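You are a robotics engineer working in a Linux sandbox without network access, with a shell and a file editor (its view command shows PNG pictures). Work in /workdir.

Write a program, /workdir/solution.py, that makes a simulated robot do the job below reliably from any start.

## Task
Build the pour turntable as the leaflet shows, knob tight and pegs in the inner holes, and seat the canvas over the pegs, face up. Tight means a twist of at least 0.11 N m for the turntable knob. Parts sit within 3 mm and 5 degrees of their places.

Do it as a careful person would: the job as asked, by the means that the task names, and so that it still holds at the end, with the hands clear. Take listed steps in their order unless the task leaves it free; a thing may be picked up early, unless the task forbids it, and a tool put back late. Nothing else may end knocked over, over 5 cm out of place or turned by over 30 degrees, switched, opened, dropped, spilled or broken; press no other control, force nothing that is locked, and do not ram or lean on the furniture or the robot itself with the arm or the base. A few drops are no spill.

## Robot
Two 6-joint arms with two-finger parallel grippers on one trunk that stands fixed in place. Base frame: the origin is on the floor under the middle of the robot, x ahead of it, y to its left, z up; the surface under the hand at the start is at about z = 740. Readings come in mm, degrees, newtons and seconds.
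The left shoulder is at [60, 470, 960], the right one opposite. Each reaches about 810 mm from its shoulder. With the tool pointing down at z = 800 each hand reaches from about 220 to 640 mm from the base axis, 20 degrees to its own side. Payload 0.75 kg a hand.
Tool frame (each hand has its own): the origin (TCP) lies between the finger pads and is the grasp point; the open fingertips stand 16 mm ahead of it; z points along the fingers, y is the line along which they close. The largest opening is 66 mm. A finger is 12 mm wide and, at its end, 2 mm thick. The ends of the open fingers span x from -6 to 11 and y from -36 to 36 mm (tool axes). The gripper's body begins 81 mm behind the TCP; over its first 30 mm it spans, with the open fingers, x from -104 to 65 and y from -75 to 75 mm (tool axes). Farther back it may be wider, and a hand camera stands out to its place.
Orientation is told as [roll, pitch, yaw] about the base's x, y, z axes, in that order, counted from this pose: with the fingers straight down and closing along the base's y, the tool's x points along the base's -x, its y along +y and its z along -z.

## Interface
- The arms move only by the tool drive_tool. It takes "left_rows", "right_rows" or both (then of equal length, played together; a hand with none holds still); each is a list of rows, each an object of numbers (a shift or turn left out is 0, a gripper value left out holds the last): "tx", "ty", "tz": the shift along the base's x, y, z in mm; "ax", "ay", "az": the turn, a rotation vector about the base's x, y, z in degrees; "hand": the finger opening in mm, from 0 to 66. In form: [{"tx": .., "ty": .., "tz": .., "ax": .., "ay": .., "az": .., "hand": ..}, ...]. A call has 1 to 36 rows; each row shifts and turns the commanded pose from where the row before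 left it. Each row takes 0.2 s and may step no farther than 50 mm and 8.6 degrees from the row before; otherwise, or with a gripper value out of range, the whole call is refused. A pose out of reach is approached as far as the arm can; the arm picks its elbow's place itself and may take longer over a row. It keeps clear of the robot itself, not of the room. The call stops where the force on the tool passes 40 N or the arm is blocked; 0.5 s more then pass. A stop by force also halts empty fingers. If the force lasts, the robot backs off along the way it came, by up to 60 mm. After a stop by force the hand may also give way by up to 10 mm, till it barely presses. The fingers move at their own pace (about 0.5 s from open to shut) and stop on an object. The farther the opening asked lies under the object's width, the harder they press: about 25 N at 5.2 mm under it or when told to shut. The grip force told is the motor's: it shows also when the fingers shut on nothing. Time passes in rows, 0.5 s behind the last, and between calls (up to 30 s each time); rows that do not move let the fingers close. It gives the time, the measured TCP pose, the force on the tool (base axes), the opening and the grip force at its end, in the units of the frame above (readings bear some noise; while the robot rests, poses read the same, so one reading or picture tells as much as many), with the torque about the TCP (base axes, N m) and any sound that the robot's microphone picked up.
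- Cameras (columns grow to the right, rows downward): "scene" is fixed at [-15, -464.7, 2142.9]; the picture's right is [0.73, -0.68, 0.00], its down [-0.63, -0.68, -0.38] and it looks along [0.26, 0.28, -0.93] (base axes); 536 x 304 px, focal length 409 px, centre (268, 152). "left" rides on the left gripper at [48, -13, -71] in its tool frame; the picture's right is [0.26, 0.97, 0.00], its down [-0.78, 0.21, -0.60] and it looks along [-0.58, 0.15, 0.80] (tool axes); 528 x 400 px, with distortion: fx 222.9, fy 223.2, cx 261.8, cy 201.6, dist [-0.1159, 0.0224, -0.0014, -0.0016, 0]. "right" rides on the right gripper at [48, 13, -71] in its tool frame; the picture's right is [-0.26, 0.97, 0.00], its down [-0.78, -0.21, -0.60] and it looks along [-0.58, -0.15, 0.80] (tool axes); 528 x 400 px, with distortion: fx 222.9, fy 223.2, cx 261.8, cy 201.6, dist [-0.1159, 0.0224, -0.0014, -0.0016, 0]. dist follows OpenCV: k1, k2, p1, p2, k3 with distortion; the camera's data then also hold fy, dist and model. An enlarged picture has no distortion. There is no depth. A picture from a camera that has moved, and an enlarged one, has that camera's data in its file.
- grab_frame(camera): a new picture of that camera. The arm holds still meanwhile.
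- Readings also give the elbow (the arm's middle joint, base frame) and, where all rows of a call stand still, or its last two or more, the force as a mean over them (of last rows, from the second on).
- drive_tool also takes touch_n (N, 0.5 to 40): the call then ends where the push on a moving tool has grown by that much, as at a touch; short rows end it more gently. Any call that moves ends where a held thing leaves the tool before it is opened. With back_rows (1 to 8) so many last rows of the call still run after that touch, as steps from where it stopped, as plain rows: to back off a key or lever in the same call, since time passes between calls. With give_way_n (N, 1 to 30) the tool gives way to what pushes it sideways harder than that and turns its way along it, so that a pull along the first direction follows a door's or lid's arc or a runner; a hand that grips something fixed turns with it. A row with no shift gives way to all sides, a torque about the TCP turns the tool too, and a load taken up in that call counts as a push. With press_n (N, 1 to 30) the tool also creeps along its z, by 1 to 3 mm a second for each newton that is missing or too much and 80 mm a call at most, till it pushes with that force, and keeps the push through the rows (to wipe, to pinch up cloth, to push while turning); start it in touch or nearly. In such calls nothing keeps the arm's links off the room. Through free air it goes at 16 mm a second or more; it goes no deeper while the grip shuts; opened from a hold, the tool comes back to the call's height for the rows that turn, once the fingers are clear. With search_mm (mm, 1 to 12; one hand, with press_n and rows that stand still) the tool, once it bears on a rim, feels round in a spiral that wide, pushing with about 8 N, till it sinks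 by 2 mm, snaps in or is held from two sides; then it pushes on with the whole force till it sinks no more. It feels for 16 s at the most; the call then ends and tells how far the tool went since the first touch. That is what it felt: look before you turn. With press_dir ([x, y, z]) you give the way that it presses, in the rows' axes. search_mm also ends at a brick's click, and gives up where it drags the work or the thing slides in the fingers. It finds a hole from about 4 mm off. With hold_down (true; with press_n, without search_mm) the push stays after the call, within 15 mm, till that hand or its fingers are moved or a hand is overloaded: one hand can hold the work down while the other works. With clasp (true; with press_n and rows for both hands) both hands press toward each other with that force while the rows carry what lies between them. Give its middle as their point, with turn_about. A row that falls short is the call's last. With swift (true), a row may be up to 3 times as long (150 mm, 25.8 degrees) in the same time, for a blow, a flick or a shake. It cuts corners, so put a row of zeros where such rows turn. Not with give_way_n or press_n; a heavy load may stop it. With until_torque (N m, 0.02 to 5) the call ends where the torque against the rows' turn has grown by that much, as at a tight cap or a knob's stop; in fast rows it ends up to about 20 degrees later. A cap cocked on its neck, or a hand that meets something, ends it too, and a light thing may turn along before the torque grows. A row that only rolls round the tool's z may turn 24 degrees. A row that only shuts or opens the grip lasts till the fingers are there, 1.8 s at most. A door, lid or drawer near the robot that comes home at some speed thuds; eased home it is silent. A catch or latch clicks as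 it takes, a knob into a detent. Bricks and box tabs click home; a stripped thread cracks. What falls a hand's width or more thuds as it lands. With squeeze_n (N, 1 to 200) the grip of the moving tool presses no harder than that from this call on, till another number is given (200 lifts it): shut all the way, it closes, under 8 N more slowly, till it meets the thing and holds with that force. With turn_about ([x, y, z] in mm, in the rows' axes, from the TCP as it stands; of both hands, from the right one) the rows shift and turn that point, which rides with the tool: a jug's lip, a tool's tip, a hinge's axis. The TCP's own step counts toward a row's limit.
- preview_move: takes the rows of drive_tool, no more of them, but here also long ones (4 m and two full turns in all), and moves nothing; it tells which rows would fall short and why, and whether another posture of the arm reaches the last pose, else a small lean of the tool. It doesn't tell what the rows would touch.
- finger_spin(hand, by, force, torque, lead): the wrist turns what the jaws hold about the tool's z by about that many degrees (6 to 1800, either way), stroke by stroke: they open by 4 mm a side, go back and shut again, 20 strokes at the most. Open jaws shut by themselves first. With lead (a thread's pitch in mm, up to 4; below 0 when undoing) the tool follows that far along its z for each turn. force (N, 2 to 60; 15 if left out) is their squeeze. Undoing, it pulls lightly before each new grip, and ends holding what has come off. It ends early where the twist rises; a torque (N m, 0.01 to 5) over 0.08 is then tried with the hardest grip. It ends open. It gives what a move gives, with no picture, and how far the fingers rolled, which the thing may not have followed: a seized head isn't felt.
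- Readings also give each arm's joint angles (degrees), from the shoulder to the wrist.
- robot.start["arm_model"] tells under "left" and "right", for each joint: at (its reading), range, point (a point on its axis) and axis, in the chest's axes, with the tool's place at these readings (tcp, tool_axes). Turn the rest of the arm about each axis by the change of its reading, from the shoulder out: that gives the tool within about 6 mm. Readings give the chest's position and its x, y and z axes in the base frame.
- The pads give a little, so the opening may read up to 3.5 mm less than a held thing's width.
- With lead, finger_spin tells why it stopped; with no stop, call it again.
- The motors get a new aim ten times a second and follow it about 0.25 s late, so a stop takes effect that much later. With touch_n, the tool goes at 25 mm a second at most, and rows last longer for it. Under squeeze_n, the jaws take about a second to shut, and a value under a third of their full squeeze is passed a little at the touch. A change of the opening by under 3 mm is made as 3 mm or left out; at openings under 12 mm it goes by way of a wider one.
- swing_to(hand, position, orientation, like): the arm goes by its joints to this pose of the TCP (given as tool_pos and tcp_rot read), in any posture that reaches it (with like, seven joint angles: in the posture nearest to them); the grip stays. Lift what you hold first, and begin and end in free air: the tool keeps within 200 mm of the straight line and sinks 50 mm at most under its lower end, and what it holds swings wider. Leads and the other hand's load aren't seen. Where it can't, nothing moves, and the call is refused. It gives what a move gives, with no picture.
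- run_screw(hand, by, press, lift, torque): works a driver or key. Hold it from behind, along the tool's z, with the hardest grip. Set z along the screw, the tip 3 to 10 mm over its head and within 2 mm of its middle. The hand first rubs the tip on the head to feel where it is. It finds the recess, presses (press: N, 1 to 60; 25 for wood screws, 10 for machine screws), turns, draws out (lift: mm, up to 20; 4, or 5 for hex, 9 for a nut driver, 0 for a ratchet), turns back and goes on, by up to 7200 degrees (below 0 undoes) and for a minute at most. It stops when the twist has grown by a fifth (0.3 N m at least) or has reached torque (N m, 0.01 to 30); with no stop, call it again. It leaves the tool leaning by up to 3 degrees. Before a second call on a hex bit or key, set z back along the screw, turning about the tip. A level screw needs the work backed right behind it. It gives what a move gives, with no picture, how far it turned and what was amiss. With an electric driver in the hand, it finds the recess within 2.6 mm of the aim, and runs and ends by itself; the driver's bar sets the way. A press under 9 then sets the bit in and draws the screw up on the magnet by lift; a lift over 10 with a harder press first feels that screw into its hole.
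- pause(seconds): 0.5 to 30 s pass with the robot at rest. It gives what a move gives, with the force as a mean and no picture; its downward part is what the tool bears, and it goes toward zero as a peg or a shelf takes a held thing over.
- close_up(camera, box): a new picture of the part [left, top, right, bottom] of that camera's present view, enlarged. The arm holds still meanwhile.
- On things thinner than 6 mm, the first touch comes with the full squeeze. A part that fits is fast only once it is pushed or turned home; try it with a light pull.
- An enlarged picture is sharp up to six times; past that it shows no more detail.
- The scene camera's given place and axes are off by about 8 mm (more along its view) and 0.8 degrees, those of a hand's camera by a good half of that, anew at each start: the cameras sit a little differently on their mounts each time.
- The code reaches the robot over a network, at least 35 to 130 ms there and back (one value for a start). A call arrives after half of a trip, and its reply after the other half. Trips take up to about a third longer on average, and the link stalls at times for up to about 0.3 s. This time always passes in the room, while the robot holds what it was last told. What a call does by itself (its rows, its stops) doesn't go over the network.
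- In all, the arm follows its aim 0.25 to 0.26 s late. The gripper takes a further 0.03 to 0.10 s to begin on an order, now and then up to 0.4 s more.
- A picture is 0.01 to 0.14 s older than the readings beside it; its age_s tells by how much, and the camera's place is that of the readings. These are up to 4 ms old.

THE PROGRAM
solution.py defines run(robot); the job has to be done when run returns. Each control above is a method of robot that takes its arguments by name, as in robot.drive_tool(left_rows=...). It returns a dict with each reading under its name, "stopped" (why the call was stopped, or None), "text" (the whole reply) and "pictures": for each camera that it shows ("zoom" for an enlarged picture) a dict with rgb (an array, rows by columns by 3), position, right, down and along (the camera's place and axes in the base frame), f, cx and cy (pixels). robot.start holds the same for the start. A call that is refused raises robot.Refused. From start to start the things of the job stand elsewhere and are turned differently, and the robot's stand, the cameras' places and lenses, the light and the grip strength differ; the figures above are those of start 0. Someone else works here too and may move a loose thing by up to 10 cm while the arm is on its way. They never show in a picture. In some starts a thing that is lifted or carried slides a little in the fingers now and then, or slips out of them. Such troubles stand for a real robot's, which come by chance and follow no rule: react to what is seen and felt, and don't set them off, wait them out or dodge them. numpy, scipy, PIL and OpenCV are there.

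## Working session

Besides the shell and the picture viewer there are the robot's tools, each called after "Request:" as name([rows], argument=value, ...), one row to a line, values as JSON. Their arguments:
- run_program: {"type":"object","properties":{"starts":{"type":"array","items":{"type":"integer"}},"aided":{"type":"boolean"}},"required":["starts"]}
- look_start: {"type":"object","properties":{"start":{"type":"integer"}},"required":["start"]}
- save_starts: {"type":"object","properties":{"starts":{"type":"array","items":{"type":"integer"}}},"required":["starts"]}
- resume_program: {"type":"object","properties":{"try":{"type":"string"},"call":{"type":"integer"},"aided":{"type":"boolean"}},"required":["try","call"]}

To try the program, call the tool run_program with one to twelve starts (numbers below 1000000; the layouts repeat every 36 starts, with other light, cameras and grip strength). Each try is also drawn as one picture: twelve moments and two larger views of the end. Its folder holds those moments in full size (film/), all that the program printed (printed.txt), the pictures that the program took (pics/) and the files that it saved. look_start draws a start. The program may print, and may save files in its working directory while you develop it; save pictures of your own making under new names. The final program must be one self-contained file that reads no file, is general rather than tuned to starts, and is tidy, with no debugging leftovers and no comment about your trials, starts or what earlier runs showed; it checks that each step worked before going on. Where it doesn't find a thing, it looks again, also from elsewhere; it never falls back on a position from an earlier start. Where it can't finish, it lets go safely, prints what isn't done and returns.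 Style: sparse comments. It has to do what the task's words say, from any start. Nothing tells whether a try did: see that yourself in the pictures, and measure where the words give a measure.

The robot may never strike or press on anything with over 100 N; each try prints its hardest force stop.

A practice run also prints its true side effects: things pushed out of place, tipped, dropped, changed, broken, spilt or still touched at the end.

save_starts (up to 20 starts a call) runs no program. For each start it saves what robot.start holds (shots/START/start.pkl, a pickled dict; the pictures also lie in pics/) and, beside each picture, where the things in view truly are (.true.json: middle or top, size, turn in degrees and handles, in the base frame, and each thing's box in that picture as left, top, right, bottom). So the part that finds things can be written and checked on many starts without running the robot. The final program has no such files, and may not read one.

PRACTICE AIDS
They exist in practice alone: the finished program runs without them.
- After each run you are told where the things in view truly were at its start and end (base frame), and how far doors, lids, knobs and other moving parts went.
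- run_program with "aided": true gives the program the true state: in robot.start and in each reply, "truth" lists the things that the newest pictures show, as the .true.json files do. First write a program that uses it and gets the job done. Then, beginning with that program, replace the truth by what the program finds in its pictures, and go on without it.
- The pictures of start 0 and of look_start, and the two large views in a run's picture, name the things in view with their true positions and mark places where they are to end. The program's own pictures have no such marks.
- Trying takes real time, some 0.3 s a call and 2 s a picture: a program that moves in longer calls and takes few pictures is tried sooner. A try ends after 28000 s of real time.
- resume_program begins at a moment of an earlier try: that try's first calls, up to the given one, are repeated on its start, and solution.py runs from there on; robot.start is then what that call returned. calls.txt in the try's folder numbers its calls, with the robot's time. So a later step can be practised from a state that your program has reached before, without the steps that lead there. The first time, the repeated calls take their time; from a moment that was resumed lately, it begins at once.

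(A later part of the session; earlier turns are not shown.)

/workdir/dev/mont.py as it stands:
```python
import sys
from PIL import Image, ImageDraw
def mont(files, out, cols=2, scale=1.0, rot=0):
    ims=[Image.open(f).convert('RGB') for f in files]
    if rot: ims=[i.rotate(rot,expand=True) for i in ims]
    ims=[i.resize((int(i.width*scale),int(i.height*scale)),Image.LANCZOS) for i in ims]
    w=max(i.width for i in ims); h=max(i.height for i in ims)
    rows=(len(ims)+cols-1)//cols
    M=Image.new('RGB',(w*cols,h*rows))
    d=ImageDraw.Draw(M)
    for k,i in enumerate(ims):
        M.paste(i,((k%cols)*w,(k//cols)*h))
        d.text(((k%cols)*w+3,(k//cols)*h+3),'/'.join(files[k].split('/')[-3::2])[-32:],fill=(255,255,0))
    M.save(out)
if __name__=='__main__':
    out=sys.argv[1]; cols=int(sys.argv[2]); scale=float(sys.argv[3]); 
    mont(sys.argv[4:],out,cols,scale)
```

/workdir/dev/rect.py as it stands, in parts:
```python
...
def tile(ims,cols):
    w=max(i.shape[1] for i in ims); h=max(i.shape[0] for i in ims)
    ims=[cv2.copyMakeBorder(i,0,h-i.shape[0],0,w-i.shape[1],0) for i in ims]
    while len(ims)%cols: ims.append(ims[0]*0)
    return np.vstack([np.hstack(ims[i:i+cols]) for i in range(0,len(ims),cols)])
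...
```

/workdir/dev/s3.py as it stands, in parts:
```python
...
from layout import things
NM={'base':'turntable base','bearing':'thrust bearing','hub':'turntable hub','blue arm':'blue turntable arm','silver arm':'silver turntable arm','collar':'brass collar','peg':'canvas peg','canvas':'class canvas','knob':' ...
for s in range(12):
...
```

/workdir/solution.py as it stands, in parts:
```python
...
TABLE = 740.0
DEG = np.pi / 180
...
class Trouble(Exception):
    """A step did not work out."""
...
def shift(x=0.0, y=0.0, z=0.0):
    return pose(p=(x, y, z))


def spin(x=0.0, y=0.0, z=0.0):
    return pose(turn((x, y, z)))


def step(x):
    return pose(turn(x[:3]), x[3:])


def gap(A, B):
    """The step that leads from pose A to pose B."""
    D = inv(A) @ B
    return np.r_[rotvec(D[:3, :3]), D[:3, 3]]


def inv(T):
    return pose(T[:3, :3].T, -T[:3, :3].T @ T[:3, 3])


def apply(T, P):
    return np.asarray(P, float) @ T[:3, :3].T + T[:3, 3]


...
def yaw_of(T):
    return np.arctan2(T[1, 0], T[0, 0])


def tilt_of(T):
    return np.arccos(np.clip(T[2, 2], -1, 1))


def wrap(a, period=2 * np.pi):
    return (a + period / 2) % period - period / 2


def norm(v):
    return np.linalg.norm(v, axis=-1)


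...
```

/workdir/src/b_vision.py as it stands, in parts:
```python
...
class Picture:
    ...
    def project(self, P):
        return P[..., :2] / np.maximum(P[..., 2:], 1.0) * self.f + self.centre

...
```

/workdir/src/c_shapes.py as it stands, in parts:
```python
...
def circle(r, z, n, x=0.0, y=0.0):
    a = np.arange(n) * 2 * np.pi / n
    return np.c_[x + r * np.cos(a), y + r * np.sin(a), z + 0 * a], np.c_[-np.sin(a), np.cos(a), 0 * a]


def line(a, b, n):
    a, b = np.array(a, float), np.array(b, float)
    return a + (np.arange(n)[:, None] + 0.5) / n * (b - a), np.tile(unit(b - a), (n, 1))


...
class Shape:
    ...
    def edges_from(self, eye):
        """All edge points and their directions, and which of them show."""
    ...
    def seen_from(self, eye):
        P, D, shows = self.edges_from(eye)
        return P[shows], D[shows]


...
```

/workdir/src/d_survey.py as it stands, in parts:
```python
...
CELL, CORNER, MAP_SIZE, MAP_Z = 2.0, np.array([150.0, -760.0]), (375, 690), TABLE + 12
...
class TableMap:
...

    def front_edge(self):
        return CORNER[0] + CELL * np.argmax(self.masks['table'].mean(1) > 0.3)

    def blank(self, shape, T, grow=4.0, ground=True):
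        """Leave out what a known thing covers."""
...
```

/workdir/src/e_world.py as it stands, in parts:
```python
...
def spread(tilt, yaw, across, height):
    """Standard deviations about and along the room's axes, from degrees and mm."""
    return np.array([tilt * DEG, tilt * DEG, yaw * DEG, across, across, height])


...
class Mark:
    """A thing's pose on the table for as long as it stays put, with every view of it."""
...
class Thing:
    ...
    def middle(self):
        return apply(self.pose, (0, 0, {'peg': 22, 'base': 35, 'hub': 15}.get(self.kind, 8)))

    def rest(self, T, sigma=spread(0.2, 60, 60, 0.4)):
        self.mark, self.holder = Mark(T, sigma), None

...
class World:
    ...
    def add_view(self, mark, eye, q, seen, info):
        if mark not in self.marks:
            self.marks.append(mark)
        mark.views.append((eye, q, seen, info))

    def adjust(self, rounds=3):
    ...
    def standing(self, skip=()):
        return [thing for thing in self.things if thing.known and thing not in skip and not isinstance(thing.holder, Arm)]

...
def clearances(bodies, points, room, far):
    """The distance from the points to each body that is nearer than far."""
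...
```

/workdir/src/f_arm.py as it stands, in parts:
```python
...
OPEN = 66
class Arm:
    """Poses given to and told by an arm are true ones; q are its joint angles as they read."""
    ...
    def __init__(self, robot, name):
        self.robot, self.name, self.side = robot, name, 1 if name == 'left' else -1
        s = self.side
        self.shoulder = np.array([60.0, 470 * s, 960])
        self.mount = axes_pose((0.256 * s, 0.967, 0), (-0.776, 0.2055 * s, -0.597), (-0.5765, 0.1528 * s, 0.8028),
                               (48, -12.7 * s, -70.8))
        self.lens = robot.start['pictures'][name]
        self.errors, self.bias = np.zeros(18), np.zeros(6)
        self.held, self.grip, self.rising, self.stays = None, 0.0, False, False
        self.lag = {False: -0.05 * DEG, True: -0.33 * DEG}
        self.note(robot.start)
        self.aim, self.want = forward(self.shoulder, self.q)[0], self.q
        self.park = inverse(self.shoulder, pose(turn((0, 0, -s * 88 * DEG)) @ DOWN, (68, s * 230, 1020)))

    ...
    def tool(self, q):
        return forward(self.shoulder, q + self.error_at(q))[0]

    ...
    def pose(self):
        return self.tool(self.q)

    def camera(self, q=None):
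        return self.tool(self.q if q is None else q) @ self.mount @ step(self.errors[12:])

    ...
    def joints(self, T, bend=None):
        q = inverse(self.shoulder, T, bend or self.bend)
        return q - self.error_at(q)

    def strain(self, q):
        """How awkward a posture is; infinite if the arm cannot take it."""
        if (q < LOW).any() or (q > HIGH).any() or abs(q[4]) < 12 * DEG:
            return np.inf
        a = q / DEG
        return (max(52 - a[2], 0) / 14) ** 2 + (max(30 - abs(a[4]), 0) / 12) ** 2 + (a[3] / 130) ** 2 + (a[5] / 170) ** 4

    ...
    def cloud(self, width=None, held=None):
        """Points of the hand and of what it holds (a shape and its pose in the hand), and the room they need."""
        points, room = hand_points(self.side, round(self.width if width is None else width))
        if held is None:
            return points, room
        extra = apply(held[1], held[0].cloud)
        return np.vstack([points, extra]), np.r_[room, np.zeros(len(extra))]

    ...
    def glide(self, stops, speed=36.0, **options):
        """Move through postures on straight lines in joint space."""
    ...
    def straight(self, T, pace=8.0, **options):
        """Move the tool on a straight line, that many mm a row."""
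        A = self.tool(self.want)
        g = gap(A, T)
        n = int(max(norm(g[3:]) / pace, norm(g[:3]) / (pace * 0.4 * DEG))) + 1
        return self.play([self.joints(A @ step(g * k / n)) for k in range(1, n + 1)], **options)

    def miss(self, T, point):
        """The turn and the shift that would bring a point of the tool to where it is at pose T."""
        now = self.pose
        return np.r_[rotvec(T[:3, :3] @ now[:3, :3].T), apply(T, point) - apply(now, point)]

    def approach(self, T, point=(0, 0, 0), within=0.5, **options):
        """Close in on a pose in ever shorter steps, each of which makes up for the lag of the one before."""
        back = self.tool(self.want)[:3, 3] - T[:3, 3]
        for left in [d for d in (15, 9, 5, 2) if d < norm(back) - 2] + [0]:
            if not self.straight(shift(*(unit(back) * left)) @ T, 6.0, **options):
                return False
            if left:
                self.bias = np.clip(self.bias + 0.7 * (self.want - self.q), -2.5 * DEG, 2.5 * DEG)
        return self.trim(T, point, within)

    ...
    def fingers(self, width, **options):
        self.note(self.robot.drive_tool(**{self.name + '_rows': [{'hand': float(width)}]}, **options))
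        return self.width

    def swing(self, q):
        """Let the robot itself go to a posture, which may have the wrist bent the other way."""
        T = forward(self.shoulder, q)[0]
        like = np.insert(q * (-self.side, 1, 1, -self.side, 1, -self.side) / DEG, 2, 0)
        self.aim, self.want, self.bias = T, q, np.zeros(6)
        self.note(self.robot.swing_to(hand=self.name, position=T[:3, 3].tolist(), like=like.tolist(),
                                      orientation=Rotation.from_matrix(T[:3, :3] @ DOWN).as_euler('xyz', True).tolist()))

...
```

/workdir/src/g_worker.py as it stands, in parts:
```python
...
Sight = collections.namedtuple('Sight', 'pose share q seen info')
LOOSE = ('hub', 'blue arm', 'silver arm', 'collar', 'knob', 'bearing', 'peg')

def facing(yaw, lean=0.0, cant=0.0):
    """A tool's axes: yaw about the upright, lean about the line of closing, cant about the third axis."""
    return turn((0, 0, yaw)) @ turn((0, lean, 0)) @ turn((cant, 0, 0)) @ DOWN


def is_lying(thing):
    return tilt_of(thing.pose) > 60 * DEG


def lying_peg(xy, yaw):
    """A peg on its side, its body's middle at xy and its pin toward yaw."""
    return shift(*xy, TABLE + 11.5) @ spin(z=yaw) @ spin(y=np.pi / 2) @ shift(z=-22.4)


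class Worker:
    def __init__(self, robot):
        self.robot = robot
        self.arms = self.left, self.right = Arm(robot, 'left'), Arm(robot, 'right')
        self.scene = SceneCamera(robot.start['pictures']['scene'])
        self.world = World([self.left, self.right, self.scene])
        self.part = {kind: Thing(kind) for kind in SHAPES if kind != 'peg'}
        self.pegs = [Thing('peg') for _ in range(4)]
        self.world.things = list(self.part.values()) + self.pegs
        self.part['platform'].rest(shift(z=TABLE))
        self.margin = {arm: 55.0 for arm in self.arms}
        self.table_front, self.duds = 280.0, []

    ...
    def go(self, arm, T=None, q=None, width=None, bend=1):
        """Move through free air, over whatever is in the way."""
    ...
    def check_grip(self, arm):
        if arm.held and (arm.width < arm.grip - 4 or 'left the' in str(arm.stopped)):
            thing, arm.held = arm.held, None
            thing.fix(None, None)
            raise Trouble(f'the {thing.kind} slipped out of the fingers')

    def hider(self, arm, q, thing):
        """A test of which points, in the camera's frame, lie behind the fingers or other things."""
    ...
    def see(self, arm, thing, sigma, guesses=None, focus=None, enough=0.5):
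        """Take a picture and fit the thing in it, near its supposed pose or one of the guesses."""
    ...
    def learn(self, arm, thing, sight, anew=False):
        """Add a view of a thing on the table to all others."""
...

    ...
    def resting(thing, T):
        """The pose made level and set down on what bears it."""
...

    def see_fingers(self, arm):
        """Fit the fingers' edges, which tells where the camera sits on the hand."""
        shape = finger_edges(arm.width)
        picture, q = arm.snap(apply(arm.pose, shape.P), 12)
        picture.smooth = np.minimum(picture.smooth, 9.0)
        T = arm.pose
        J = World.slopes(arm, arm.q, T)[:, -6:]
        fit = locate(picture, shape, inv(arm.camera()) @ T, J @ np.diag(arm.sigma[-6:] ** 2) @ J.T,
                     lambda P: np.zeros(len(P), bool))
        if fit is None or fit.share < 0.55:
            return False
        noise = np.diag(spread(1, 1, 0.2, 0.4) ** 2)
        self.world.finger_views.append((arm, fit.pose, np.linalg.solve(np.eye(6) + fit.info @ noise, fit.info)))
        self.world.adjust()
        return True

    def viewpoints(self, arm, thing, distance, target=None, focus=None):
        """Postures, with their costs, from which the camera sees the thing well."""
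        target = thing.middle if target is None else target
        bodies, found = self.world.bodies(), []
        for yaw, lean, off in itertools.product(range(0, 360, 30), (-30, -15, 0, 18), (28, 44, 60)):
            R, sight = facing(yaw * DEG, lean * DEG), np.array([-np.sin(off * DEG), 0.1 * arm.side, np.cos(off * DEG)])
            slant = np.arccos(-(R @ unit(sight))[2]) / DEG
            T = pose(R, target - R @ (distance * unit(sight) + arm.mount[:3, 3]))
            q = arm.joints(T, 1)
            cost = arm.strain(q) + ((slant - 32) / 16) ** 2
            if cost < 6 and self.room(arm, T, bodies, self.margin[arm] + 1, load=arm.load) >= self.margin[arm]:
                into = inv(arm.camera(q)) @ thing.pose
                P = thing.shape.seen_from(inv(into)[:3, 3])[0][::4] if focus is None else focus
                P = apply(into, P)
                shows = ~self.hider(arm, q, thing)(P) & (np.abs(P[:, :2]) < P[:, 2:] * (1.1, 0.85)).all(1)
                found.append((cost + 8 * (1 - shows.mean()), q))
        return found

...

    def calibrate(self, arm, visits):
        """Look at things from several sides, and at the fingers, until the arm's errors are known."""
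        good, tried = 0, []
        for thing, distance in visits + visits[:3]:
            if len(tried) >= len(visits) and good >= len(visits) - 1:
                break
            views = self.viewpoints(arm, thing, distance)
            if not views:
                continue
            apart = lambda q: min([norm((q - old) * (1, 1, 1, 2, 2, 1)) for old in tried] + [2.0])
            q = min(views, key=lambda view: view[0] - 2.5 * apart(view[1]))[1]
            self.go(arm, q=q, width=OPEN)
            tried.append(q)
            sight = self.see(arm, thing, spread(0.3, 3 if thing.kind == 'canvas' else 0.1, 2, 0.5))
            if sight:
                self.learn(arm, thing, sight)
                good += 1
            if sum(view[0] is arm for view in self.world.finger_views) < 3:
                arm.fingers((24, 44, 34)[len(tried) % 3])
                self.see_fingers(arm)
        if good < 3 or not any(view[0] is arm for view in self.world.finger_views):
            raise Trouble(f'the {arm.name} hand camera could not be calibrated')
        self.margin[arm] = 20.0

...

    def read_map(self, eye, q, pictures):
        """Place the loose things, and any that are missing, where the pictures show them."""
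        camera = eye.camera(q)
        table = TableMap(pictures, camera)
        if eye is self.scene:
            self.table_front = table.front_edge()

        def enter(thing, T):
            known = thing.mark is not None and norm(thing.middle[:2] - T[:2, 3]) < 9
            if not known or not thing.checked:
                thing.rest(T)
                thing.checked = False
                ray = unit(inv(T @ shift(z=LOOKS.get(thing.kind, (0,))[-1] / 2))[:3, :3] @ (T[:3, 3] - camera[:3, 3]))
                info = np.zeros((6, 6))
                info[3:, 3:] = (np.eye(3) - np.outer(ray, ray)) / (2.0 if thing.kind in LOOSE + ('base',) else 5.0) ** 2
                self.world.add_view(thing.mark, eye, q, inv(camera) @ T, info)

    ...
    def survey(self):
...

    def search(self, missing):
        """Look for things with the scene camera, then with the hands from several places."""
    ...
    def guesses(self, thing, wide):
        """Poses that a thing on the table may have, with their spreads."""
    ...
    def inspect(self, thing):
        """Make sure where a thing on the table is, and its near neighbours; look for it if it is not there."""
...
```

View /workdir/view/a.png

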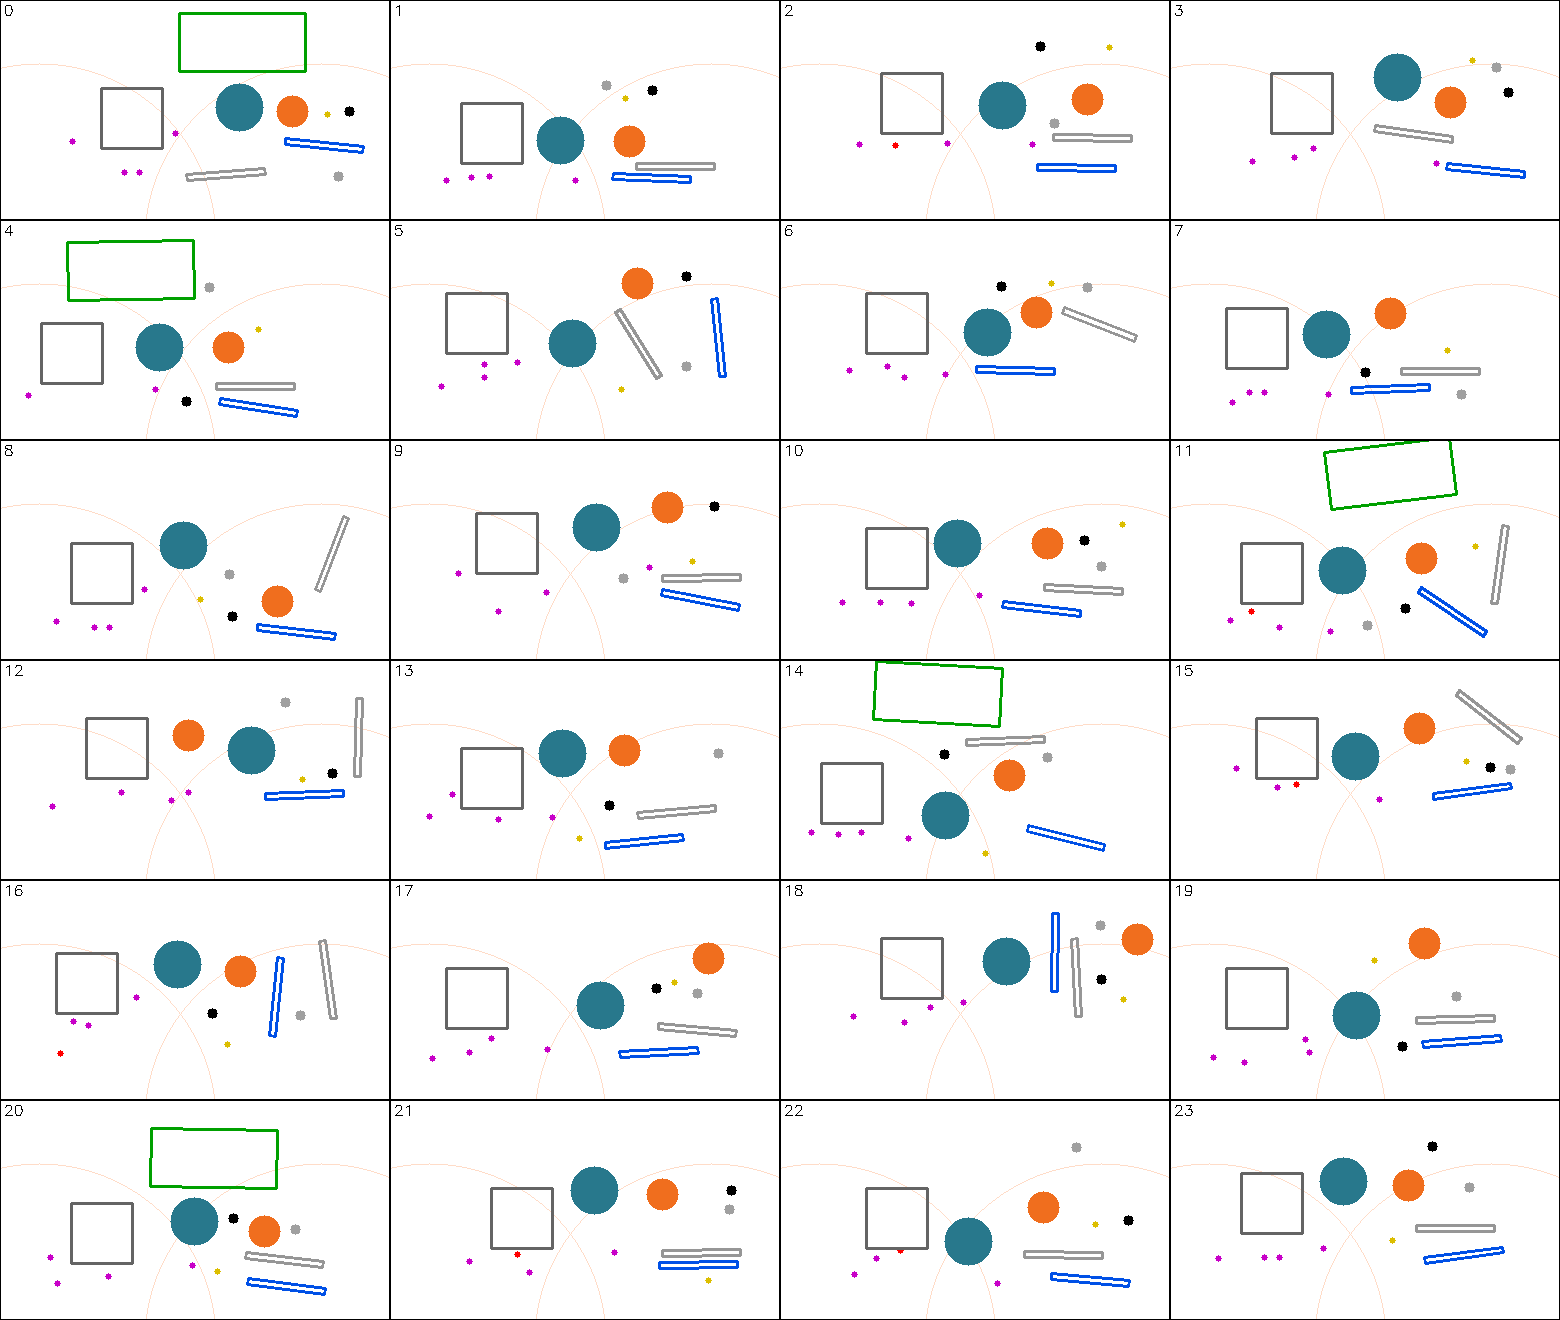

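```bash
cd /workdir && cat > src/h_handle.py <<'EOF'


# ---------------------------------------------------------------- taking and placing

Hold = collections.namedtuple('Hold', 'cost arm tool opening goal')
# Height at which a thing is pinched, lowest height for the fingertips, and its width there.
GRIPS = {'bearing': (7, 2.2, 34), 'collar': (7, 2.2, 26), 'knob': (8, 2.5, 34), 'hub': (19, 11.5, 54),
         'blue arm': (7, 2.2, 20), 'silver arm': (7, 2.2, 20), 'peg': (24, 15, 23), 'base': (50, 34, 10)}
PINCH = np.array([PAD, 0, 8])


def pinch(R, spot, floor):
    """The tool's pose with the spot deep between the pads and the fingertips no lower than the floor."""
    lowest = min((R @ (x - PAD, y, 0))[2] for x in (-0.5, 9.5) for y in (-12, 12))
    depth = np.clip((spot[2] + lowest - floor) / -R[2, 2], 1, 14)
    return pose(R, spot - R @ (PAD, 0, 16 - depth))


def stand_off(thing):
    """How far back along its axis the tool waits before it goes for the thing."""
    return 32 + (22 if is_lying(thing) else thing.shape.high[2] - GRIPS[thing.kind][1])


class Handler(Worker):
    def grasps(self, thing, rough):
        """Costs, tool poses and widths for pinching a thing. Rough ones only do for shifting it about."""
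        height, floor, width = GRIPS[thing.kind]
        T = thing.pose
        leans = (-60, -50, -42, -34, -26, -18, -9, 0, 12, 25, 40, 48)
        if is_lying(thing):
            yaw = np.arctan2(T[1, 2], T[0, 2])
            ways = [(0, 22.4, 23)] + [(2, 4.5, 8)] * rough
            for (cost, z, width), flip, lean in itertools.product(ways, (0, np.pi), leans):
                yield cost, pinch(facing(yaw + flip, lean * DEG), apply(T, (0, 0, z)), TABLE + 2 + 2 * cost), width
        elif 'arm' in thing.kind:
            places, cants = ((-33, 33, -70, 70), (0, -10, 10, -20, 20)) if rough else ((-33, 33), (0,))
            for x, flip, lean, cant in itertools.product(places, (0, np.pi), leans, cants):
                R = facing(yaw_of(T) + flip, lean * DEG, cant * DEG)
                cost = (lean / 35) ** 2 + (cant / 12) ** 2 + (abs(x) > 50) * 2
                yield cost, pinch(R, apply(T, (x, 0, height)), T[2, 3] + floor), width
        else:
            for yaw, lean in itertools.product(range(0, 360, 15), leans):
                R = facing(yaw * DEG, lean * DEG)
                yield (lean / 30) ** 2, pinch(R, apply(T, (0, 0, height)), T[2, 3] + floor), width

    def effort(self, arm, T, bodies, opening, back, rise, load=None):
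        """What it costs to work at a pose, which the tool nears along its axis and from above."""
        poses = [T, T @ shift(z=-back), shift(z=rise) @ T]
        cost = 0.0
        for P in poses:
            cost = max(cost, arm.strain(arm.joints(P, 1)))
            if cost == np.inf:
                return cost
        points, room = arm.cloud(opening)
        P = np.vstack([apply(P, points) for P in poses + [T @ shift(z=-back / 2), shift(z=rise / 2) @ T]])
        gaps = clearances(bodies, P, np.tile(room, 5), 15)
        if gaps.min() < 1.5 or (apply(T, points)[:, 2] - room).min() < TABLE + 0.5:
            return np.inf
        return cost + (((15 - gaps) / 6) ** 2).sum()

    def holds(self, thing, arms, rough=False):
        """The ways in which a thing can be taken from where it is, best first."""
        bodies, found = self.world.bodies([thing]), []
        for (cost, T, width), arm in itertools.product(list(self.grasps(thing, rough)), arms):
            for gap_, extra in ((9, 0), (5, 1.5)):
                opening = min(width + 2 * gap_, OPEN)
                effort = self.effort(arm, T, bodies, opening, stand_off(thing), 45)
                if effort < np.inf:
                    found.append(Hold(cost + extra + effort, arm, T, opening, None))
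                if effort < 2 or arm.strain(arm.joints(T, 1)) == np.inf:
                    break
        return sorted(found, key=lambda hold: hold.cost)

    def plan(self, thing, goals, arms, rise, rough=False, limit=14):
        """The best Hold that also lets the thing be put at one of the goals, which come with their costs."""
        bodies, best = self.world.bodies([thing]), Hold(limit, None, None, None, None)
        for hold in self.holds(thing, arms, rough):
            relative = inv(thing.pose) @ hold.tool
            for cost, goal in sorted(goals, key=lambda goal: goal[0]):
                if hold.cost + cost >= best.cost:
                    break
                cost += hold.cost + self.effort(hold.arm, goal @ relative, bodies, hold.opening, 30, rise)
                if cost < best.cost:
                    best = hold._replace(cost=cost, goal=goal)
        return best if best.arm else None

    def take(self, thing, hold):
        """Look once more from close by, go down and shut the fingers on the thing."""
        arm, relative = hold.arm, inv(thing.pose) @ hold.tool
        self.go(arm, hold.tool @ shift(z=-stand_off(thing)), width=OPEN)
        if thing.holder is None:
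            sight = self.see(arm, thing, None, self.guesses(thing, 2))
            if sight is None:
                thing.checked = False
                raise Trouble(f'the {thing.kind} is no longer where it was')
            self.learn(arm, thing, sight, anew=True)
        T = thing.pose @ relative
        arm.fingers(hold.opening)
        if not arm.approach(T, PINCH, 0.7) or norm(arm.miss(T, PINCH)[3:]) > 4:
            arm.straight(T @ shift(z=-stand_off(thing)))
            thing.checked = False
            raise Trouble(f'the hand did not get down to the {thing.kind}')
        width = arm.fingers(0)
        local = inv(arm.pose) @ thing.pose
        spot = apply(inv(local), PINCH)
        local = shift(y=-apply(local, spot * ((1, 0, 1) if 'arm' in thing.kind else (0, 0, 1)))[1]) @ local
        if not -5 < width - (hold.opening - 18 if hold.opening < OPEN else 54) < 10:
            self.release(arm, hold.opening, stand_off(thing))
            thing.checked = False
            raise Trouble(f'the fingers did not get hold of the {thing.kind}')
        thing.fix(arm, local)
        arm.held, arm.grip, arm.opening = thing, width, hold.opening

    def pick(self, thing, hold):
        """Take a thing and lift it clear."""
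        arm = hold.arm
        self.take(thing, hold)
        near_spindle = norm(thing.pose[:2, 3] - self.part['base'].pose[:2, 3]) < 20
        rise = max(45, (TABLE + TIP_TOP + 15 - thing.pose[2, 3]) * near_spindle)
        arm.straight(shift(z=12) @ arm.tool(arm.want), 4)
        arm.straight(shift(z=rise - 12) @ arm.tool(arm.want), 10)
        self.check_grip(arm)
        self.see_held(arm)

    def see_held(self, arm):
        """Measure how the thing lies in the fingers."""
        self.check_grip(arm)
        thing = arm.held
        for slack in (1, 3):
            sight = self.see(arm, thing, np.array([0.7 * DEG, 2.5 * DEG, 1 * DEG, 1, 0.3, 1]) * slack)
            if sight:
                thing.local = inv(arm.pose) @ sight.pose
                return
        raise Trouble(f'the {thing.kind} cannot be made out in the fingers')

    def release(self, arm, opening, back):
        """Open the fingers and draw back along the tool's axis."""
        arm.held = None
        arm.fingers(opening)
        arm.straight(arm.tool(arm.want) @ shift(z=-back), 7)

    def sink(self, arm, goal, heights, slack=2.5):
        """Lower the held thing through heights over its goal. Gives the height at which it came to rest."""
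        T, point = goal @ inv(arm.held.local), arm.held.local[:3, 3]
        for z in heights:
            stopped = not arm.straight(shift(z=z) @ T, 3.0)
            self.check_grip(arm)
            height = -arm.miss(T, point)[5]
            if stopped or height > z + slack:
                break
        return height

    def set_down(self, arm, goal):
        """Put what the hand holds on the table."""
        thing = arm.held
        self.go(arm, shift(z=30) @ goal @ inv(thing.local))
        self.see_held(arm)
        arm.approach(shift(z=4) @ goal @ inv(thing.local), thing.local[:3, 3], 1.5)
        self.sink(arm, goal, (2, 0.5, -1, -2.5), 1.2)
        thing.rest(self.resting(thing, thing.pose))
        thing.checked = False
        self.release(arm, arm.opening, stand_off(thing))

    def free_room(self, skip, lane=None):
        """A lookup of the distance from points on the table to its edges, to all that stands on it and to a lane."""
        free = cv2.erode(self.table_top.astype(np.uint8), np.ones((9, 9)))
        cells = lambda P: np.round((np.asarray(P)[..., :2] - CORNER) / CELL).astype(np.int32)[..., ::-1]
        for thing in self.world.standing(skip):
            for solid in thing.shape.solids:
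                cv2.fillConvexPoly(free, cv2.convexHull(cells(apply(thing.pose, solid.corners))), 0)
        if lane is not None:
            start, end = (tuple(cells(p).tolist()) for p in lane)
            cv2.line(free, start, end, 0, int(170 / CELL))
            cv2.circle(free, end, int(125 / CELL), 0, -1)
        room = cv2.distanceTransform(np.pad(free, 1), cv2.DIST_L2, 5)[1:-1, 1:-1] * CELL
        return lambda P: room[tuple(np.moveaxis(np.clip(cells(P)[..., ::-1], 0, np.array(MAP_SIZE) - 1), -1, 0))]

    def free_spots(self, thing, lane=None):
        """Poses on the table where the thing is in nobody's way and handy for the right arm, with their costs."""
        base = self.part['base'].pose[:2, 3]
        room, shoulder = self.free_room([thing], lane or (base, base)), self.right.shoulder
        lying = thing.kind == 'peg' and thing.holder is None and is_lying(thing)
        found = []
        for x, y in itertools.product(range(230, 640, 15), range(-680, 300, 15)):
            reach, bearing = np.hypot(x - shoulder[0], y - shoulder[1]), np.arctan2(y - shoulder[1], x - shoulder[0])
            cost = (max(reach - 500, 0) / 60) ** 2 + (max(300 - reach, 0) / 40) ** 2 + norm(thing.pose[:2, 3] - (x, y)) / 600
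            if cost < 10 and room((x, y)) > 25:
                for yaw in bearing + np.arange(0, 360, 30) * DEG:
                    T = lying_peg((x, y), yaw) if lying else shift(x, y, TABLE) @ spin(z=yaw)
                    gap_ = room(apply(T, thing.shape.cloud)).min()
                    if gap_ > 14:
                        found.append((cost + (max(45 - gap_, 0) / 15) ** 2 + lying * 4 * (1 + np.cos(yaw - bearing)), T))
        spots = []
        for cost, T in sorted(found, key=lambda spot: spot[0]):
            if len(spots) < 150 and all(norm(T[:3, 3] - old[:3, 3]) > 40 or abs(T[:3, :3] - old[:3, :3]).max() > 0.3
                                        for _, old in spots):
                spots.append((cost, T))
        return spots

    def move_aside(self, thing, lane=None):
        """Bring a thing to a free and handy spot."""
        hold = self.plan(thing, self.free_spots(thing, lane), self.arms, 45, True, 30)
        if hold is None:
            raise Trouble(f'the {thing.kind} cannot be reached')
        self.pick(thing, hold)
        self.set_down(hold.arm, hold.goal)
EOF
cat > src/i_job.py <<'EOF'


# ---------------------------------------------------------------- the job

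# Height of each part's underside on the spindle, and the part that it is lined up with.
STACK = {'bearing': (29, 'base'), 'hub': (41, 'base'), 'blue arm': (68, 'hub'), 'silver arm': (68, 'blue arm'),
         'collar': (80, 'base'), 'knob': (92, 'base')}


class Job(Handler):
    def prepare(self):
        for arm in self.arms:
            arm.glide([arm.joints(shift(z=max(1020 - arm.pose[2, 3], 0)) @ arm.pose), arm.park], hand=OPEN)
        for arm in self.arms:
            arm.swing(arm.park)
        base, canvas, hub = (self.part[kind] for kind in ('base', 'canvas', 'hub'))
        self.search([base, canvas])
        self.calibrate(self.right, [(base, 240), (base, 220), (base, 240), (base, 200), (base, 240)])
        self.calibrate(self.left, [(canvas, 300), (canvas, 280), (base, 260), (canvas, 280), (base, 240)])
        self.survey()

    def attempt(self, step, *args, tries=6):
        """Repeat a step until it has worked."""
        for left in reversed(range(tries)):
            try:
                return step(*args)
            except (Trouble, self.robot.Refused) as trouble:
                if not left:
                    raise
                print(f'Trying again: {trouble}.')
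                self.recover()

    def recover(self):
        for arm in self.arms:
            if arm.held:
                thing = arm.held
                bodies, spots = self.world.bodies(), self.free_spots(thing)
                costs = [cost + self.effort(arm, T @ inv(thing.local), bodies, arm.opening, 30, 45) for cost, T in spots]
                self.set_down(arm, spots[np.argmin(costs)][1])

    def look_near(self, arm, T, thing, sigma, focus=None):
        """Measure a part of the turntable from pose T, or from as near to it as the held thing allows."""
        bodies, views = self.world.bodies(), []
        for dx, dy in itertools.product(range(-90, 91, 30), repeat=2):
            q = arm.joints(shift(dx, dy) @ T, 1)
            if arm.strain(q) < np.inf and self.room(arm, arm.tool(q), bodies, 12, load=arm.load) > 10:
                views.append((np.hypot(dx, dy) / 100 + 4 * max(0.55 - self.shows(arm, q, thing, focus), 0), q))
        for _, q in sorted(views, key=lambda view: view[0])[:2]:
            self.go(arm, q=q)
            sight = self.see(arm, thing, sigma, focus=focus)
            if sight:
                mark = Mark(shift(*sight.pose[:2, 3], thing.pose[2, 3]) @ spin(z=yaw_of(sight.pose)), spread(0.3, 60, 60, 0.6))
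                self.world.add_view(mark, arm, sight.q, sight.seen, sight.info)
                self.world.adjust()
                self.follow(thing, mark.pose)
                return shift(*mark.pose[:2, 3], thing.pose[2, 3]) @ spin(z=yaw_of(mark.pose))
        self.part['base'].checked = False
        raise Trouble(f'the {thing.kind} is no longer where it was')

    def follow(self, thing, T):
        """Take over the place and the turn that were measured on a part of the turntable."""
        base, hub = self.part['base'], self.part['hub']
        if thing is not base:
            hub.local = hub.local @ spin(z=wrap(yaw_of(T) - yaw_of(thing.pose)))
        if thing is base or norm(T[:2, 3] - base.pose[:2, 3]) > 1.5:
            base.rest(shift(*T[:2, 3], TABLE) @ spin(z=yaw_of(base.pose)))

    def seats(self, kind):
        """The poses in which a part may sit on the spindle, with their costs."""
        height, support = STACK[kind]
        yaws = {'blue arm': range(0, 360, 90), 'silver arm': (90, 270)}.get(kind, range(0, 360, 15))
        T = shift(*self.part['base'].pose[:2, 3], TABLE + height) @ spin(z=yaw_of(self.part[support].pose))
        return [(0, T @ spin(z=yaw * DEG)) for yaw in yaws]

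    def fetch(self, thing, goals, arms, rise):
        """Pick a thing up so that it can be put at one of the goals; shift it first if there is no such hold."""
        for _ in range(3):
            if not thing.checked:
                self.inspect(thing)
            hold = self.plan(thing, goals(), arms, rise)
            if hold:
                self.pick(thing, hold)
                return hold
            self.move_aside(thing)
        raise Trouble(f'there is no way to bring the {thing.kind} to its place')

    def stack(self, kind):
        thing, base, support = self.part[kind], self.part['base'], self.part[STACK[kind][1]]
        entry = TIP_TOP - STACK[kind][0]
        if not base.checked:
            self.inspect(base)
        hold = self.fetch(thing, lambda: self.seats(kind), [self.right], entry + 25)
        arm = hold.arm
        relative = inv(support.pose) @ hold.goal
        over = shift(z=entry + 25) @ hold.goal @ inv(thing.local)
        goal = self.look_near(arm, over, support, spread(0.3, 0.1 if support is base else 4, 1.5, 0.5)) @ relative
        self.go(arm, shift(z=entry + 25) @ goal @ inv(thing.local))
        self.see_held(arm)
        arm.approach(shift(z=entry + 3) @ goal @ inv(thing.local), thing.local[:3, 3], 0.3)
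        heights = np.r_[np.arange(entry, entry - 15, -2.5), np.arange(entry - 15, 0, -5), 0, -2, -4]
        height = self.sink(arm, goal, heights)
        if height > 2.5:
            arm.straight(shift(z=entry + 25) @ goal @ inv(thing.local), 6)
            raise Trouble(f'the {kind} stuck {height:.0f} mm above its seat')
        holder = self.part['hub'] if 'arm' in kind else base
        thing.fix(holder, inv(holder.pose) @ shift(*base.pose[:2, 3], goal[2, 3]) @ spin(z=yaw_of(goal)))
        self.release(arm, arm.opening, entry + 20)


def run(robot):
    job = Job(robot)
    job.prepare()
    for kind in list(STACK)[:5]:
        job.attempt(job.stack, kind, tries=2)
EOF
python3 - <<'EOF'
import re
p='/workdir/src/g_worker.py'; s=open(p).read()
s=s.replace("""                into = inv(arm.camera(q)) @ thing.pose
                P = thing.shape.seen_from(inv(into)[:3, 3])[0][::4] if focus is None else focus
                P = apply(into, P)
                shows = ~self.hider(arm, q, thing)(P) & (np.abs(P[:, :2]) < P[:, 2:] * (1.1, 0.85)).all(1)
                found.append((cost + 8 * (1 - shows.mean()), q))
""","""                found.append((cost + 8 * (1 - self.shows(arm, q, thing, focus)), q))
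""")
s=s.replace("""    def viewpoints(self""","""    def shows(self, arm, q, thing, focus=None):
        \"\"\"The share of a thing's edges that the camera would see from a posture.\"\"\"
        into = inv(arm.camera(q)) @ thing.pose
        P = apply(into, thing.shape.seen_from(inv(into)[:3, 3])[0][::4] if focus is None else focus)
        return np.mean(~self.hider(arm, q, thing)(P) & (np.abs(P[:, :2]) < P[:, 2:] * (1.1, 0.85)).all(1))

    def viewpoints(self""")
s=s.replace("""            self.table_front = table.front_edge()
""","""            self.table_top = table.seen
""")
s=s.replace("self.table_front, self.duds = 280.0, []","self.table_top, self.duds = None, []")
s=s.replace("""                    enter(thing, T)
        pegs =""","""                    enter(thing, T)
                    if kind == 'canvas' and not thing.checked:
                        self.part['battens'].fix(thing, inv(T) @ shift(*T[:2, 3], TABLE))
        pegs =""")
open(p,'w').write(s)
p='/workdir/src/d_survey.py'; s=open(p).read()
s=s.replace("""    def front_edge(self):
        return CORNER[0] + CELL * np.argmax(self.masks['table'].mean(1) > 0.3)

""","")
open(p,'w').write(s)
p='/workdir/src/f_arm.py'; s=open(p).read()
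s=s.replace("self.held, self.grip, self.rising, self.stays = None, 0.0, False, False","self.held, self.grip, self.opening, self.rising, self.stays = None, 0.0, OPEN, False, False")
open(p,'w').write(s)
EOF
cat > build.sh <<'EOF'
#!/bin/bash
# ./build.sh [dev [extra.py]] : dev adds the logging hooks
cd /workdir; cat src/*.py > solution.py
if [ "$1" = dev ]; then cat dev/hooks.py >> solution.py; [ -n "$2" ] && cat "$2" >> solution.py; fi
python3 -m py_compile solution.py && python3 -m pyflakes solution.py 2>/dev/null | head; wc -l solution.py
EOF
chmod +x build.sh
cat > dev/hooks.py <<'EOF'


# ================================================================ dev hooks
import pickle as _pk, time as _time, traceback as _tb, os as _os
np.set_printoptions(precision=1, suppress=True, linewidth=200)
_NM = {'base': 'turntable base', 'bearing': 'thrust bearing', 'hub': 'turntable hub', 'blue arm': 'blue turntable arm', 'silver arm': 'silver turntable arm',
       'collar': 'brass collar', 'peg': 'canvas peg', 'canvas': 'class canvas', 'knob': 'turntable knob'}
_H = {'base': 50, 'bearing': 6, 'hub': 16.5, 'blue arm': 6, 'silver arm': 6, 'collar': 6, 'peg': 22, 'canvas': 8.5, 'knob': 7}
_S = dict(n=0, truth=[], f=None, depth=0, pic=None, k=0, clock=0, fits=[], t0=_time.time(), job=None, last=None)
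def _log(*a):
    _S['f'].write(f"{_S['n']:4d} " + ' ' * _S['depth'] + ' '.join(str(x) for x in a) + '\n'); _S['f'].flush()
def _err(kind, T):
    c = [t for t in _S['truth'] if t['name'] == _NM.get(kind)]
    if not c: return ''
    m = apply(T, (0, 0, _H[kind])); t = min(c, key=lambda t: norm(m - t['centre']))
    per = 180 if 'arm' in kind else 90 if kind in ('hub', 'canvas') else 0
    return f"err {m - t['centre']}" + (f" yaw {wrap(yaw_of(T) / DEG - t['yaw'], per):.1f}" if per else '') + f" tilt {tilt_of(T) / DEG:.1f}/{t['tilt']}"
class _Robot:
    def __init__(s, r): s._r = r; s.start = r.start; s.Refused = r.Refused; _S['truth'] = r.start.get('truth', [])
    def __getattr__(s, name):
        f = getattr(s._r, name)
        def call(**k):
            try: r = f(**k)
            except s._r.Refused as e: _log('REFUSED', name, e); raise
            _S['n'] += 1; _S['clock'] = r.get('clock', _S['clock']); _S['last'] = r
            if r.get('truth'): _S['truth'] = r['truth']
            if r.get('stopped'): _log('STOPPED', r['stopped'])
            extra = [l for l in r['text'].split('\n') if any(w in l.lower() for w in ('sound', 'heard', 'thud', 'click', 'short', 'left the', 'slip'))]
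            if extra or name == 'finger_spin': _log('TEXT', extra if name != 'finger_spin' else [l for l in r['text'].split('\n') if not l.startswith(('left_', 'right_', 'chest', 'truth'))][:6])
            return r
        return call
def _wrap(cls, name, after=None, before=None):
    f = getattr(cls, name)
    def g(s, *a, **k):
        if before: _log(name, before(s, *a, **k)); _S['depth'] += 1
        try: r = f(s, *a, **k)
        except Trouble as e:
            if not getattr(e, 'seen', 0): _log('TROUBLE', e); e.seen = 1
            raise
        finally: _S['depth'] -= bool(before)
        if after:
            t = after(s, r, *a, **k)
            if t: _log(name, t)
        return r
    setattr(cls, name, g)
_locate = locate
def locate(picture, shape, expected, cov, hidden):
    fit = _locate(picture, shape, expected, cov, hidden); _S['fits'].append((picture, shape, expected, cov, hidden, fit)); return fit
def _overlay(kind):
    fits, _S['fits'] = _S['fits'], []
    if not fits: return 'no picture'
    picture, shape, expected, cov, hidden, fit = max(fits, key=lambda f: f[5].share if f[5] else -1)
    im = cv2.resize(picture.rgb[..., ::-1], None, fx=1.5, fy=1.5, interpolation=cv2.INTER_CUBIC); keep = None
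    for T, col in ((expected, (0, 0, 255)),) + (((fit.pose, (0, 255, 0)),) if fit else ()):
        P = apply(T, shape.seen_from(inv(T)[:3, 3])[0]); hid = hidden(P); uv = (picture.project(P[~hid]) + .5) * 1.5 - .5
        for u, v in uv[::1 if col[1] else 3]: cv2.circle(im, (int(np.clip(u, -99, 9999) * 16), int(np.clip(v, -99, 9999) * 16)), 12, col, -1, cv2.LINE_AA, 4)
    _os.makedirs('ov', exist_ok=True); nm = f"ov/{_S['n']:04d}_{kind.replace(' ', '')}"
    cv2.imwrite(nm + '.jpg', im)
    T = fit.pose if fit else expected; P = shape.edges_from(inv(T)[:3, 3])[0]
    _pk.dump(dict(rgb=picture.rgb, f=picture.f, centre=picture.centre, expected=expected, cov=cov, pose=fit and fit.pose, share=fit and fit.share, kind=kind,
                  hiders=getattr(hidden, 'others', None)), open(nm + '.pkl', 'wb'))
    return f"share {fit.share:.2f} n {fit.count} d {norm(fit.pose[:3, 3]):.0f} off {norm(gap(expected, fit.pose)[3:]):.1f}" if fit else 'no fit'
_hider = Worker.hider
def _hider2(s, arm, q, thing):
    h = _hider(s, arm, q, thing); o = h.__closure__[0].cell_contents
    names = {id(v): k for k, v in SHAPES.items()}
    h.others = [(M, names.get(id(sh), round(arm.width)), g) for M, sh, g in o]; return h
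Worker.hider = _hider2
_wrap(Worker, 'see', lambda s, r, arm, thing, *a, **k: f"{arm.name[0]} {thing.kind} {_overlay(thing.kind)} " + (_err(thing.kind, r.pose) if r else 'FAILED') +
      (f" moved {gap(thing.local, inv(arm.pose) @ r.pose) * (57.3, 57.3, 57.3, 1, 1, 1)}" if r and thing.holder is arm else ''))
_wrap(Worker, 'see_fingers', lambda s, r, arm: f"{_overlay('fingers')} cam {arm.errors[12:] * (57.3, 57.3, 57.3, 1, 1, 1)}")
_wrap(Worker, 'learn', lambda s, r, arm, thing, *a, **k: f"{thing.kind} {thing.pose[:3, 3]} {_err(thing.kind, thing.pose)}")
_wrap(Worker, 'calibrate', lambda s, r, arm, *a: f"{arm.name} dq {arm.errors[:6] / DEG} sag {(arm.errors[6:12] / DEG).round(2).tolist()}", lambda s, arm, *a: arm.name)
_wrap(Worker, 'read_map', lambda s, r, *a: ' '.join(f"{t.kind[:4]}{t.middle[:2].round().astype(int).tolist() if t.known else '?'}" for t in s.world.things if t.kind not in ('platform', 'battens') and t.holder is None))
_wrap(Worker, 'inspect', None, lambda s, t: t.kind)
_lean = lambda T: np.degrees(np.arccos(-T[2, 2]))
_wrap(Handler, 'plan', lambda s, r, thing, *a, **k: f"{thing.kind} " + (f"{r.arm.name} cost {r.cost:.1f} lean {_lean(r.tool):.0f} open {r.opening} q {(r.arm.joints(r.tool, 1) / DEG).round()} -> {r.goal[:3, 3].round()} q {(r.arm.joints(r.goal @ inv(thing.pose) @ r.tool, 1) / DEG).round()}" if r else 'none'))
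_wrap(Handler, 'take', lambda s, r, thing, hold: f"width {hold.arm.width}")
_wrap(Handler, 'move_aside', None, lambda s, t, *a: t.kind)
_wrap(Arm, 'approach', lambda s, r, T, point=(0, 0, 0), *a, **k: f"miss {s.miss(T, point) * (57.3, 57.3, 57.3, 1, 1, 1)} bias {s.bias / DEG} F {s.force}")
_straight = Arm.straight
def _straight2(s, T, pace=8.0, **k):
    r = _straight(s, T, pace, **k)
    if pace <= 3 and s.held: _S['trace'] = _S.get('trace', []) + [np.r_[T[2, 3], s.miss(T, s.held.local[:3, 3])[3:], s.force]]
    return r
Arm.straight = _straight2
def _sunk(s, r, *a, **k):
    t, _S['trace'] = np.array(_S.get('trace', [np.zeros(7)])), []
    f = lambda v: ' '.join(f'{x:.1f}' for x in v)
    return f"-> {r:.1f} | dz {f(-t[:, 3])} | Fz {f(t[:, 6])} | lat {f(norm(t[:, 1:3]))} | Fxy {f(norm(t[:, 4:6]))}"
_wrap(Handler, 'sink', _sunk)
_wrap(Job, 'attempt', None, lambda s, step, *a, **k: f"{step.__name__} {[getattr(x, 'kind', x) for x in a]} t={_S['clock']:.0f} real={_time.time() - _S['t0']:.0f}")
_init = Job.__init__
def _init2(s, robot): _init(s, robot); _S['job'] = s
Job.__init__ = _init2
_run = run
def run(robot):
    _S.update(n=0, depth=0, t0=_time.time(), f=open('log.txt', 'w'))
    try: globals().get('experiment', _run)(_Robot(robot))
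    except Exception: _log(_tb.format_exc()[-1500:]); print(_tb.format_exc()[-300:])
    _log('END', f"t={_S['clock']:.0f} real={_time.time() - _S['t0']:.0f}")
EOF
./build.sh dev
```

```text
1678 solution.py
```

Request:
run_program(starts=[17], aided=true)

```text
start 17: the program ran to its end; ended at 76 s after 35 calls; force stops 0; side effects: none; picture: runs/014_start17/film.png
truly, at the start (base frame, mm): turntable base middle [443.0, -101.0, 790.0], turned -35.0 degrees; thrust bearing middle [482.0, -425.0, 746.0], turned -157.0 degrees; turntable hub middle [598.0, -463.0, 756.0], turned 20.0 degrees; blue turntable arm middle [285.0, -297.0, 746.0], turned -87.0 degrees; silver turntable arm middle [361.0, -424.0, 746.0], turned 85.0 degrees; brass collar middle [518.0, -349.0, 746.0], turned -176.0 degrees; canvas peg middle [266.0, 457.0, 762.0], turned 124.0 degrees; canvas peg middle [285.0, 335.0, 767.0], turned -90.0 degrees; canvas peg middle [332.0, 262.0, 762.0], turned 55.0 degrees; canvas peg middle [295.0, 74.0, 762.0], turned -85.0 degrees; class canvas middle [465.0, 310.0, 793.0], turned -90.0 degrees; turntable knob middle [497.0, -288.0, 747.0], turned -62.0 degrees
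truly, at the end (base frame, mm): turntable base middle [377.0, -147.0, 790.0], turned -28.0 degrees; thrust bearing middle [482.0, -425.0, 746.0], turned -157.0 degrees; turntable hub middle [598.0, -463.0, 756.0], turned 20.0 degrees; blue turntable arm middle [285.0, -297.0, 746.0], turned -87.0 degrees; silver turntable arm middle [361.0, -424.0, 746.0], turned 85.0 degrees; brass collar middle [518.0, -349.0, 746.0], turned -176.0 degrees; canvas peg middle [266.0, 457.0, 762.0], turned 124.0 degrees; canvas peg middle [285.0, 335.0, 767.0], turned -90.0 degrees; canvas peg middle [332.0, 262.0, 762.0], turned 55.0 degrees; canvas peg middle [295.0, 74.0, 762.0], turned -85.0 degrees; class canvas middle [465.0, 310.0, 793.0], turned -90.0 degrees; turntable knob middle [497.0, -288.0, 747.0], turned -62.0 degrees; turntable leaflet middle [731.0, -72.0, 873.0], turned -96.0 degrees
^^^^^^^^^^^^^^^^^^^^^^
  File "solution.py", line 1613, in g
    try: r = f(s, *a, **k)
             ~^^^^^^^^^^^^
  File "solution.py", line 1140, in calibrate
    raise Trouble(f'the {arm.name} hand camera could not be calibrated')
<run_path>.Trouble: the right hand camera could not be calibrated
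```

```bash
cd /workdir && cut -c1-330 runs/014_start17/log.txt | head -30; ls runs/014_start17/ov/*.jpg; python3 dev/mont.py view/a.png 3 0.6 $(ls runs/014_start17/ov/*.jpg | head -9)
```

```text
  10 read_map base[435, -82] bear[476, -404] hub[588, -439] blue[279, -278] silv[354, -404] coll[509, -327] knob[489, -268] canv[456, 331] rack[276, 330] leaf[628, -39] peg[288, 94] peg[325, 284] peg[256, 482] peg[278, 359]
  10 calibrate right
  12  see r base share 0.89 n 196 d 269 off 22.4 err [-9.4 -4.6 -4.4] tilt 4.5/0
  12  learn base [441.1 -97.  740. ] err [-1.9  3.9 -0. ] tilt 0.1/0
  14  see_fingers share 0.98 n 80 d 89 off 3.6 cam [-0.3 -0.3 -0.2  0.2 -1.8 -2.1]
  16  see r base share 0.17 n 179 d 247 off 37.7 FAILED
  18  see_fingers share 0.99 n 80 d 89 off 0.3 cam [-0.2 -0.2 -0.1  0.1 -1.7 -2.2]
  21  see r base share 0.22 n 196 d 273 off 12.8 FAILED
  23  see_fingers share 0.99 n 80 d 89 off 0.1 cam [-0.2 -0.2 -0.1  0.  -1.7 -2.2]
  25  see r base share 0.13 n 173 d 212 off 45.0 FAILED
  27  see r base share 0.14 n 176 d 245 off 44.6 FAILED
  30  see r base share 0.07 n 165 d 296 off 53.4 FAILED
  32  see r base share 0.13 n 177 d 276 off 46.0 FAILED
  35  see r base share 0.18 n 172 d 290 off 51.6 FAILED
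  35  TROUBLE the right hand camera could not be calibrated
  35 Traceback (most recent call last):
  File "solution.py", line 1676, in run
    try: globals().get('experiment', _run)(_Robot(robot))
         ~~~~~~~~~~~~~~~~~~~~~~~~~~~~~~~~~^^^^^^^^^^^^^^^
  File "solution.py", line 1575, in run
    job.prepare()
    ~~~~~~~~~~~^^
  File "solution.py", line 1481, in prepare
    self.calibrate(self.right, [(base, 240), (base, 220), (base, 240), (base, 200), (base, 240)])
    ~~~~~~~~~~~~~~^^^^^^^^^^^^^^^^^^^^^^^^^^^^^^^^^^^^^^^^^^^^^^^^^^^^^^^^^^^^^^^^^^^^^^^^^^^^^^^
  File "solution.py", line 1613, in g
    try: r = f(s, *a, **k)
             ~^^^^^^^^^^^^
  File "solution.py", line 1140, in calibrate
    raise Trouble(f'the {arm.name} hand camera could not be calibrated')
runs/014_start17/ov/0012_base.jpg
runs/014_start17/ov/0014_fingers.jpg
runs/014_start17/ov/0016_base.jpg
runs/014_start17/ov/0018_fingers.jpg
runs/014_start17/ov/0021_base.jpg
runs/014_start17/ov/0023_fingers.jpg
runs/014_start17/ov/0025_base.jpg
runs/014_start17/ov/0027_base.jpg
runs/014_start17/ov/0030_base.jpg
runs/014_start17/ov/0032_base.jpg
runs/014_start17/ov/0035_base.jpg
```

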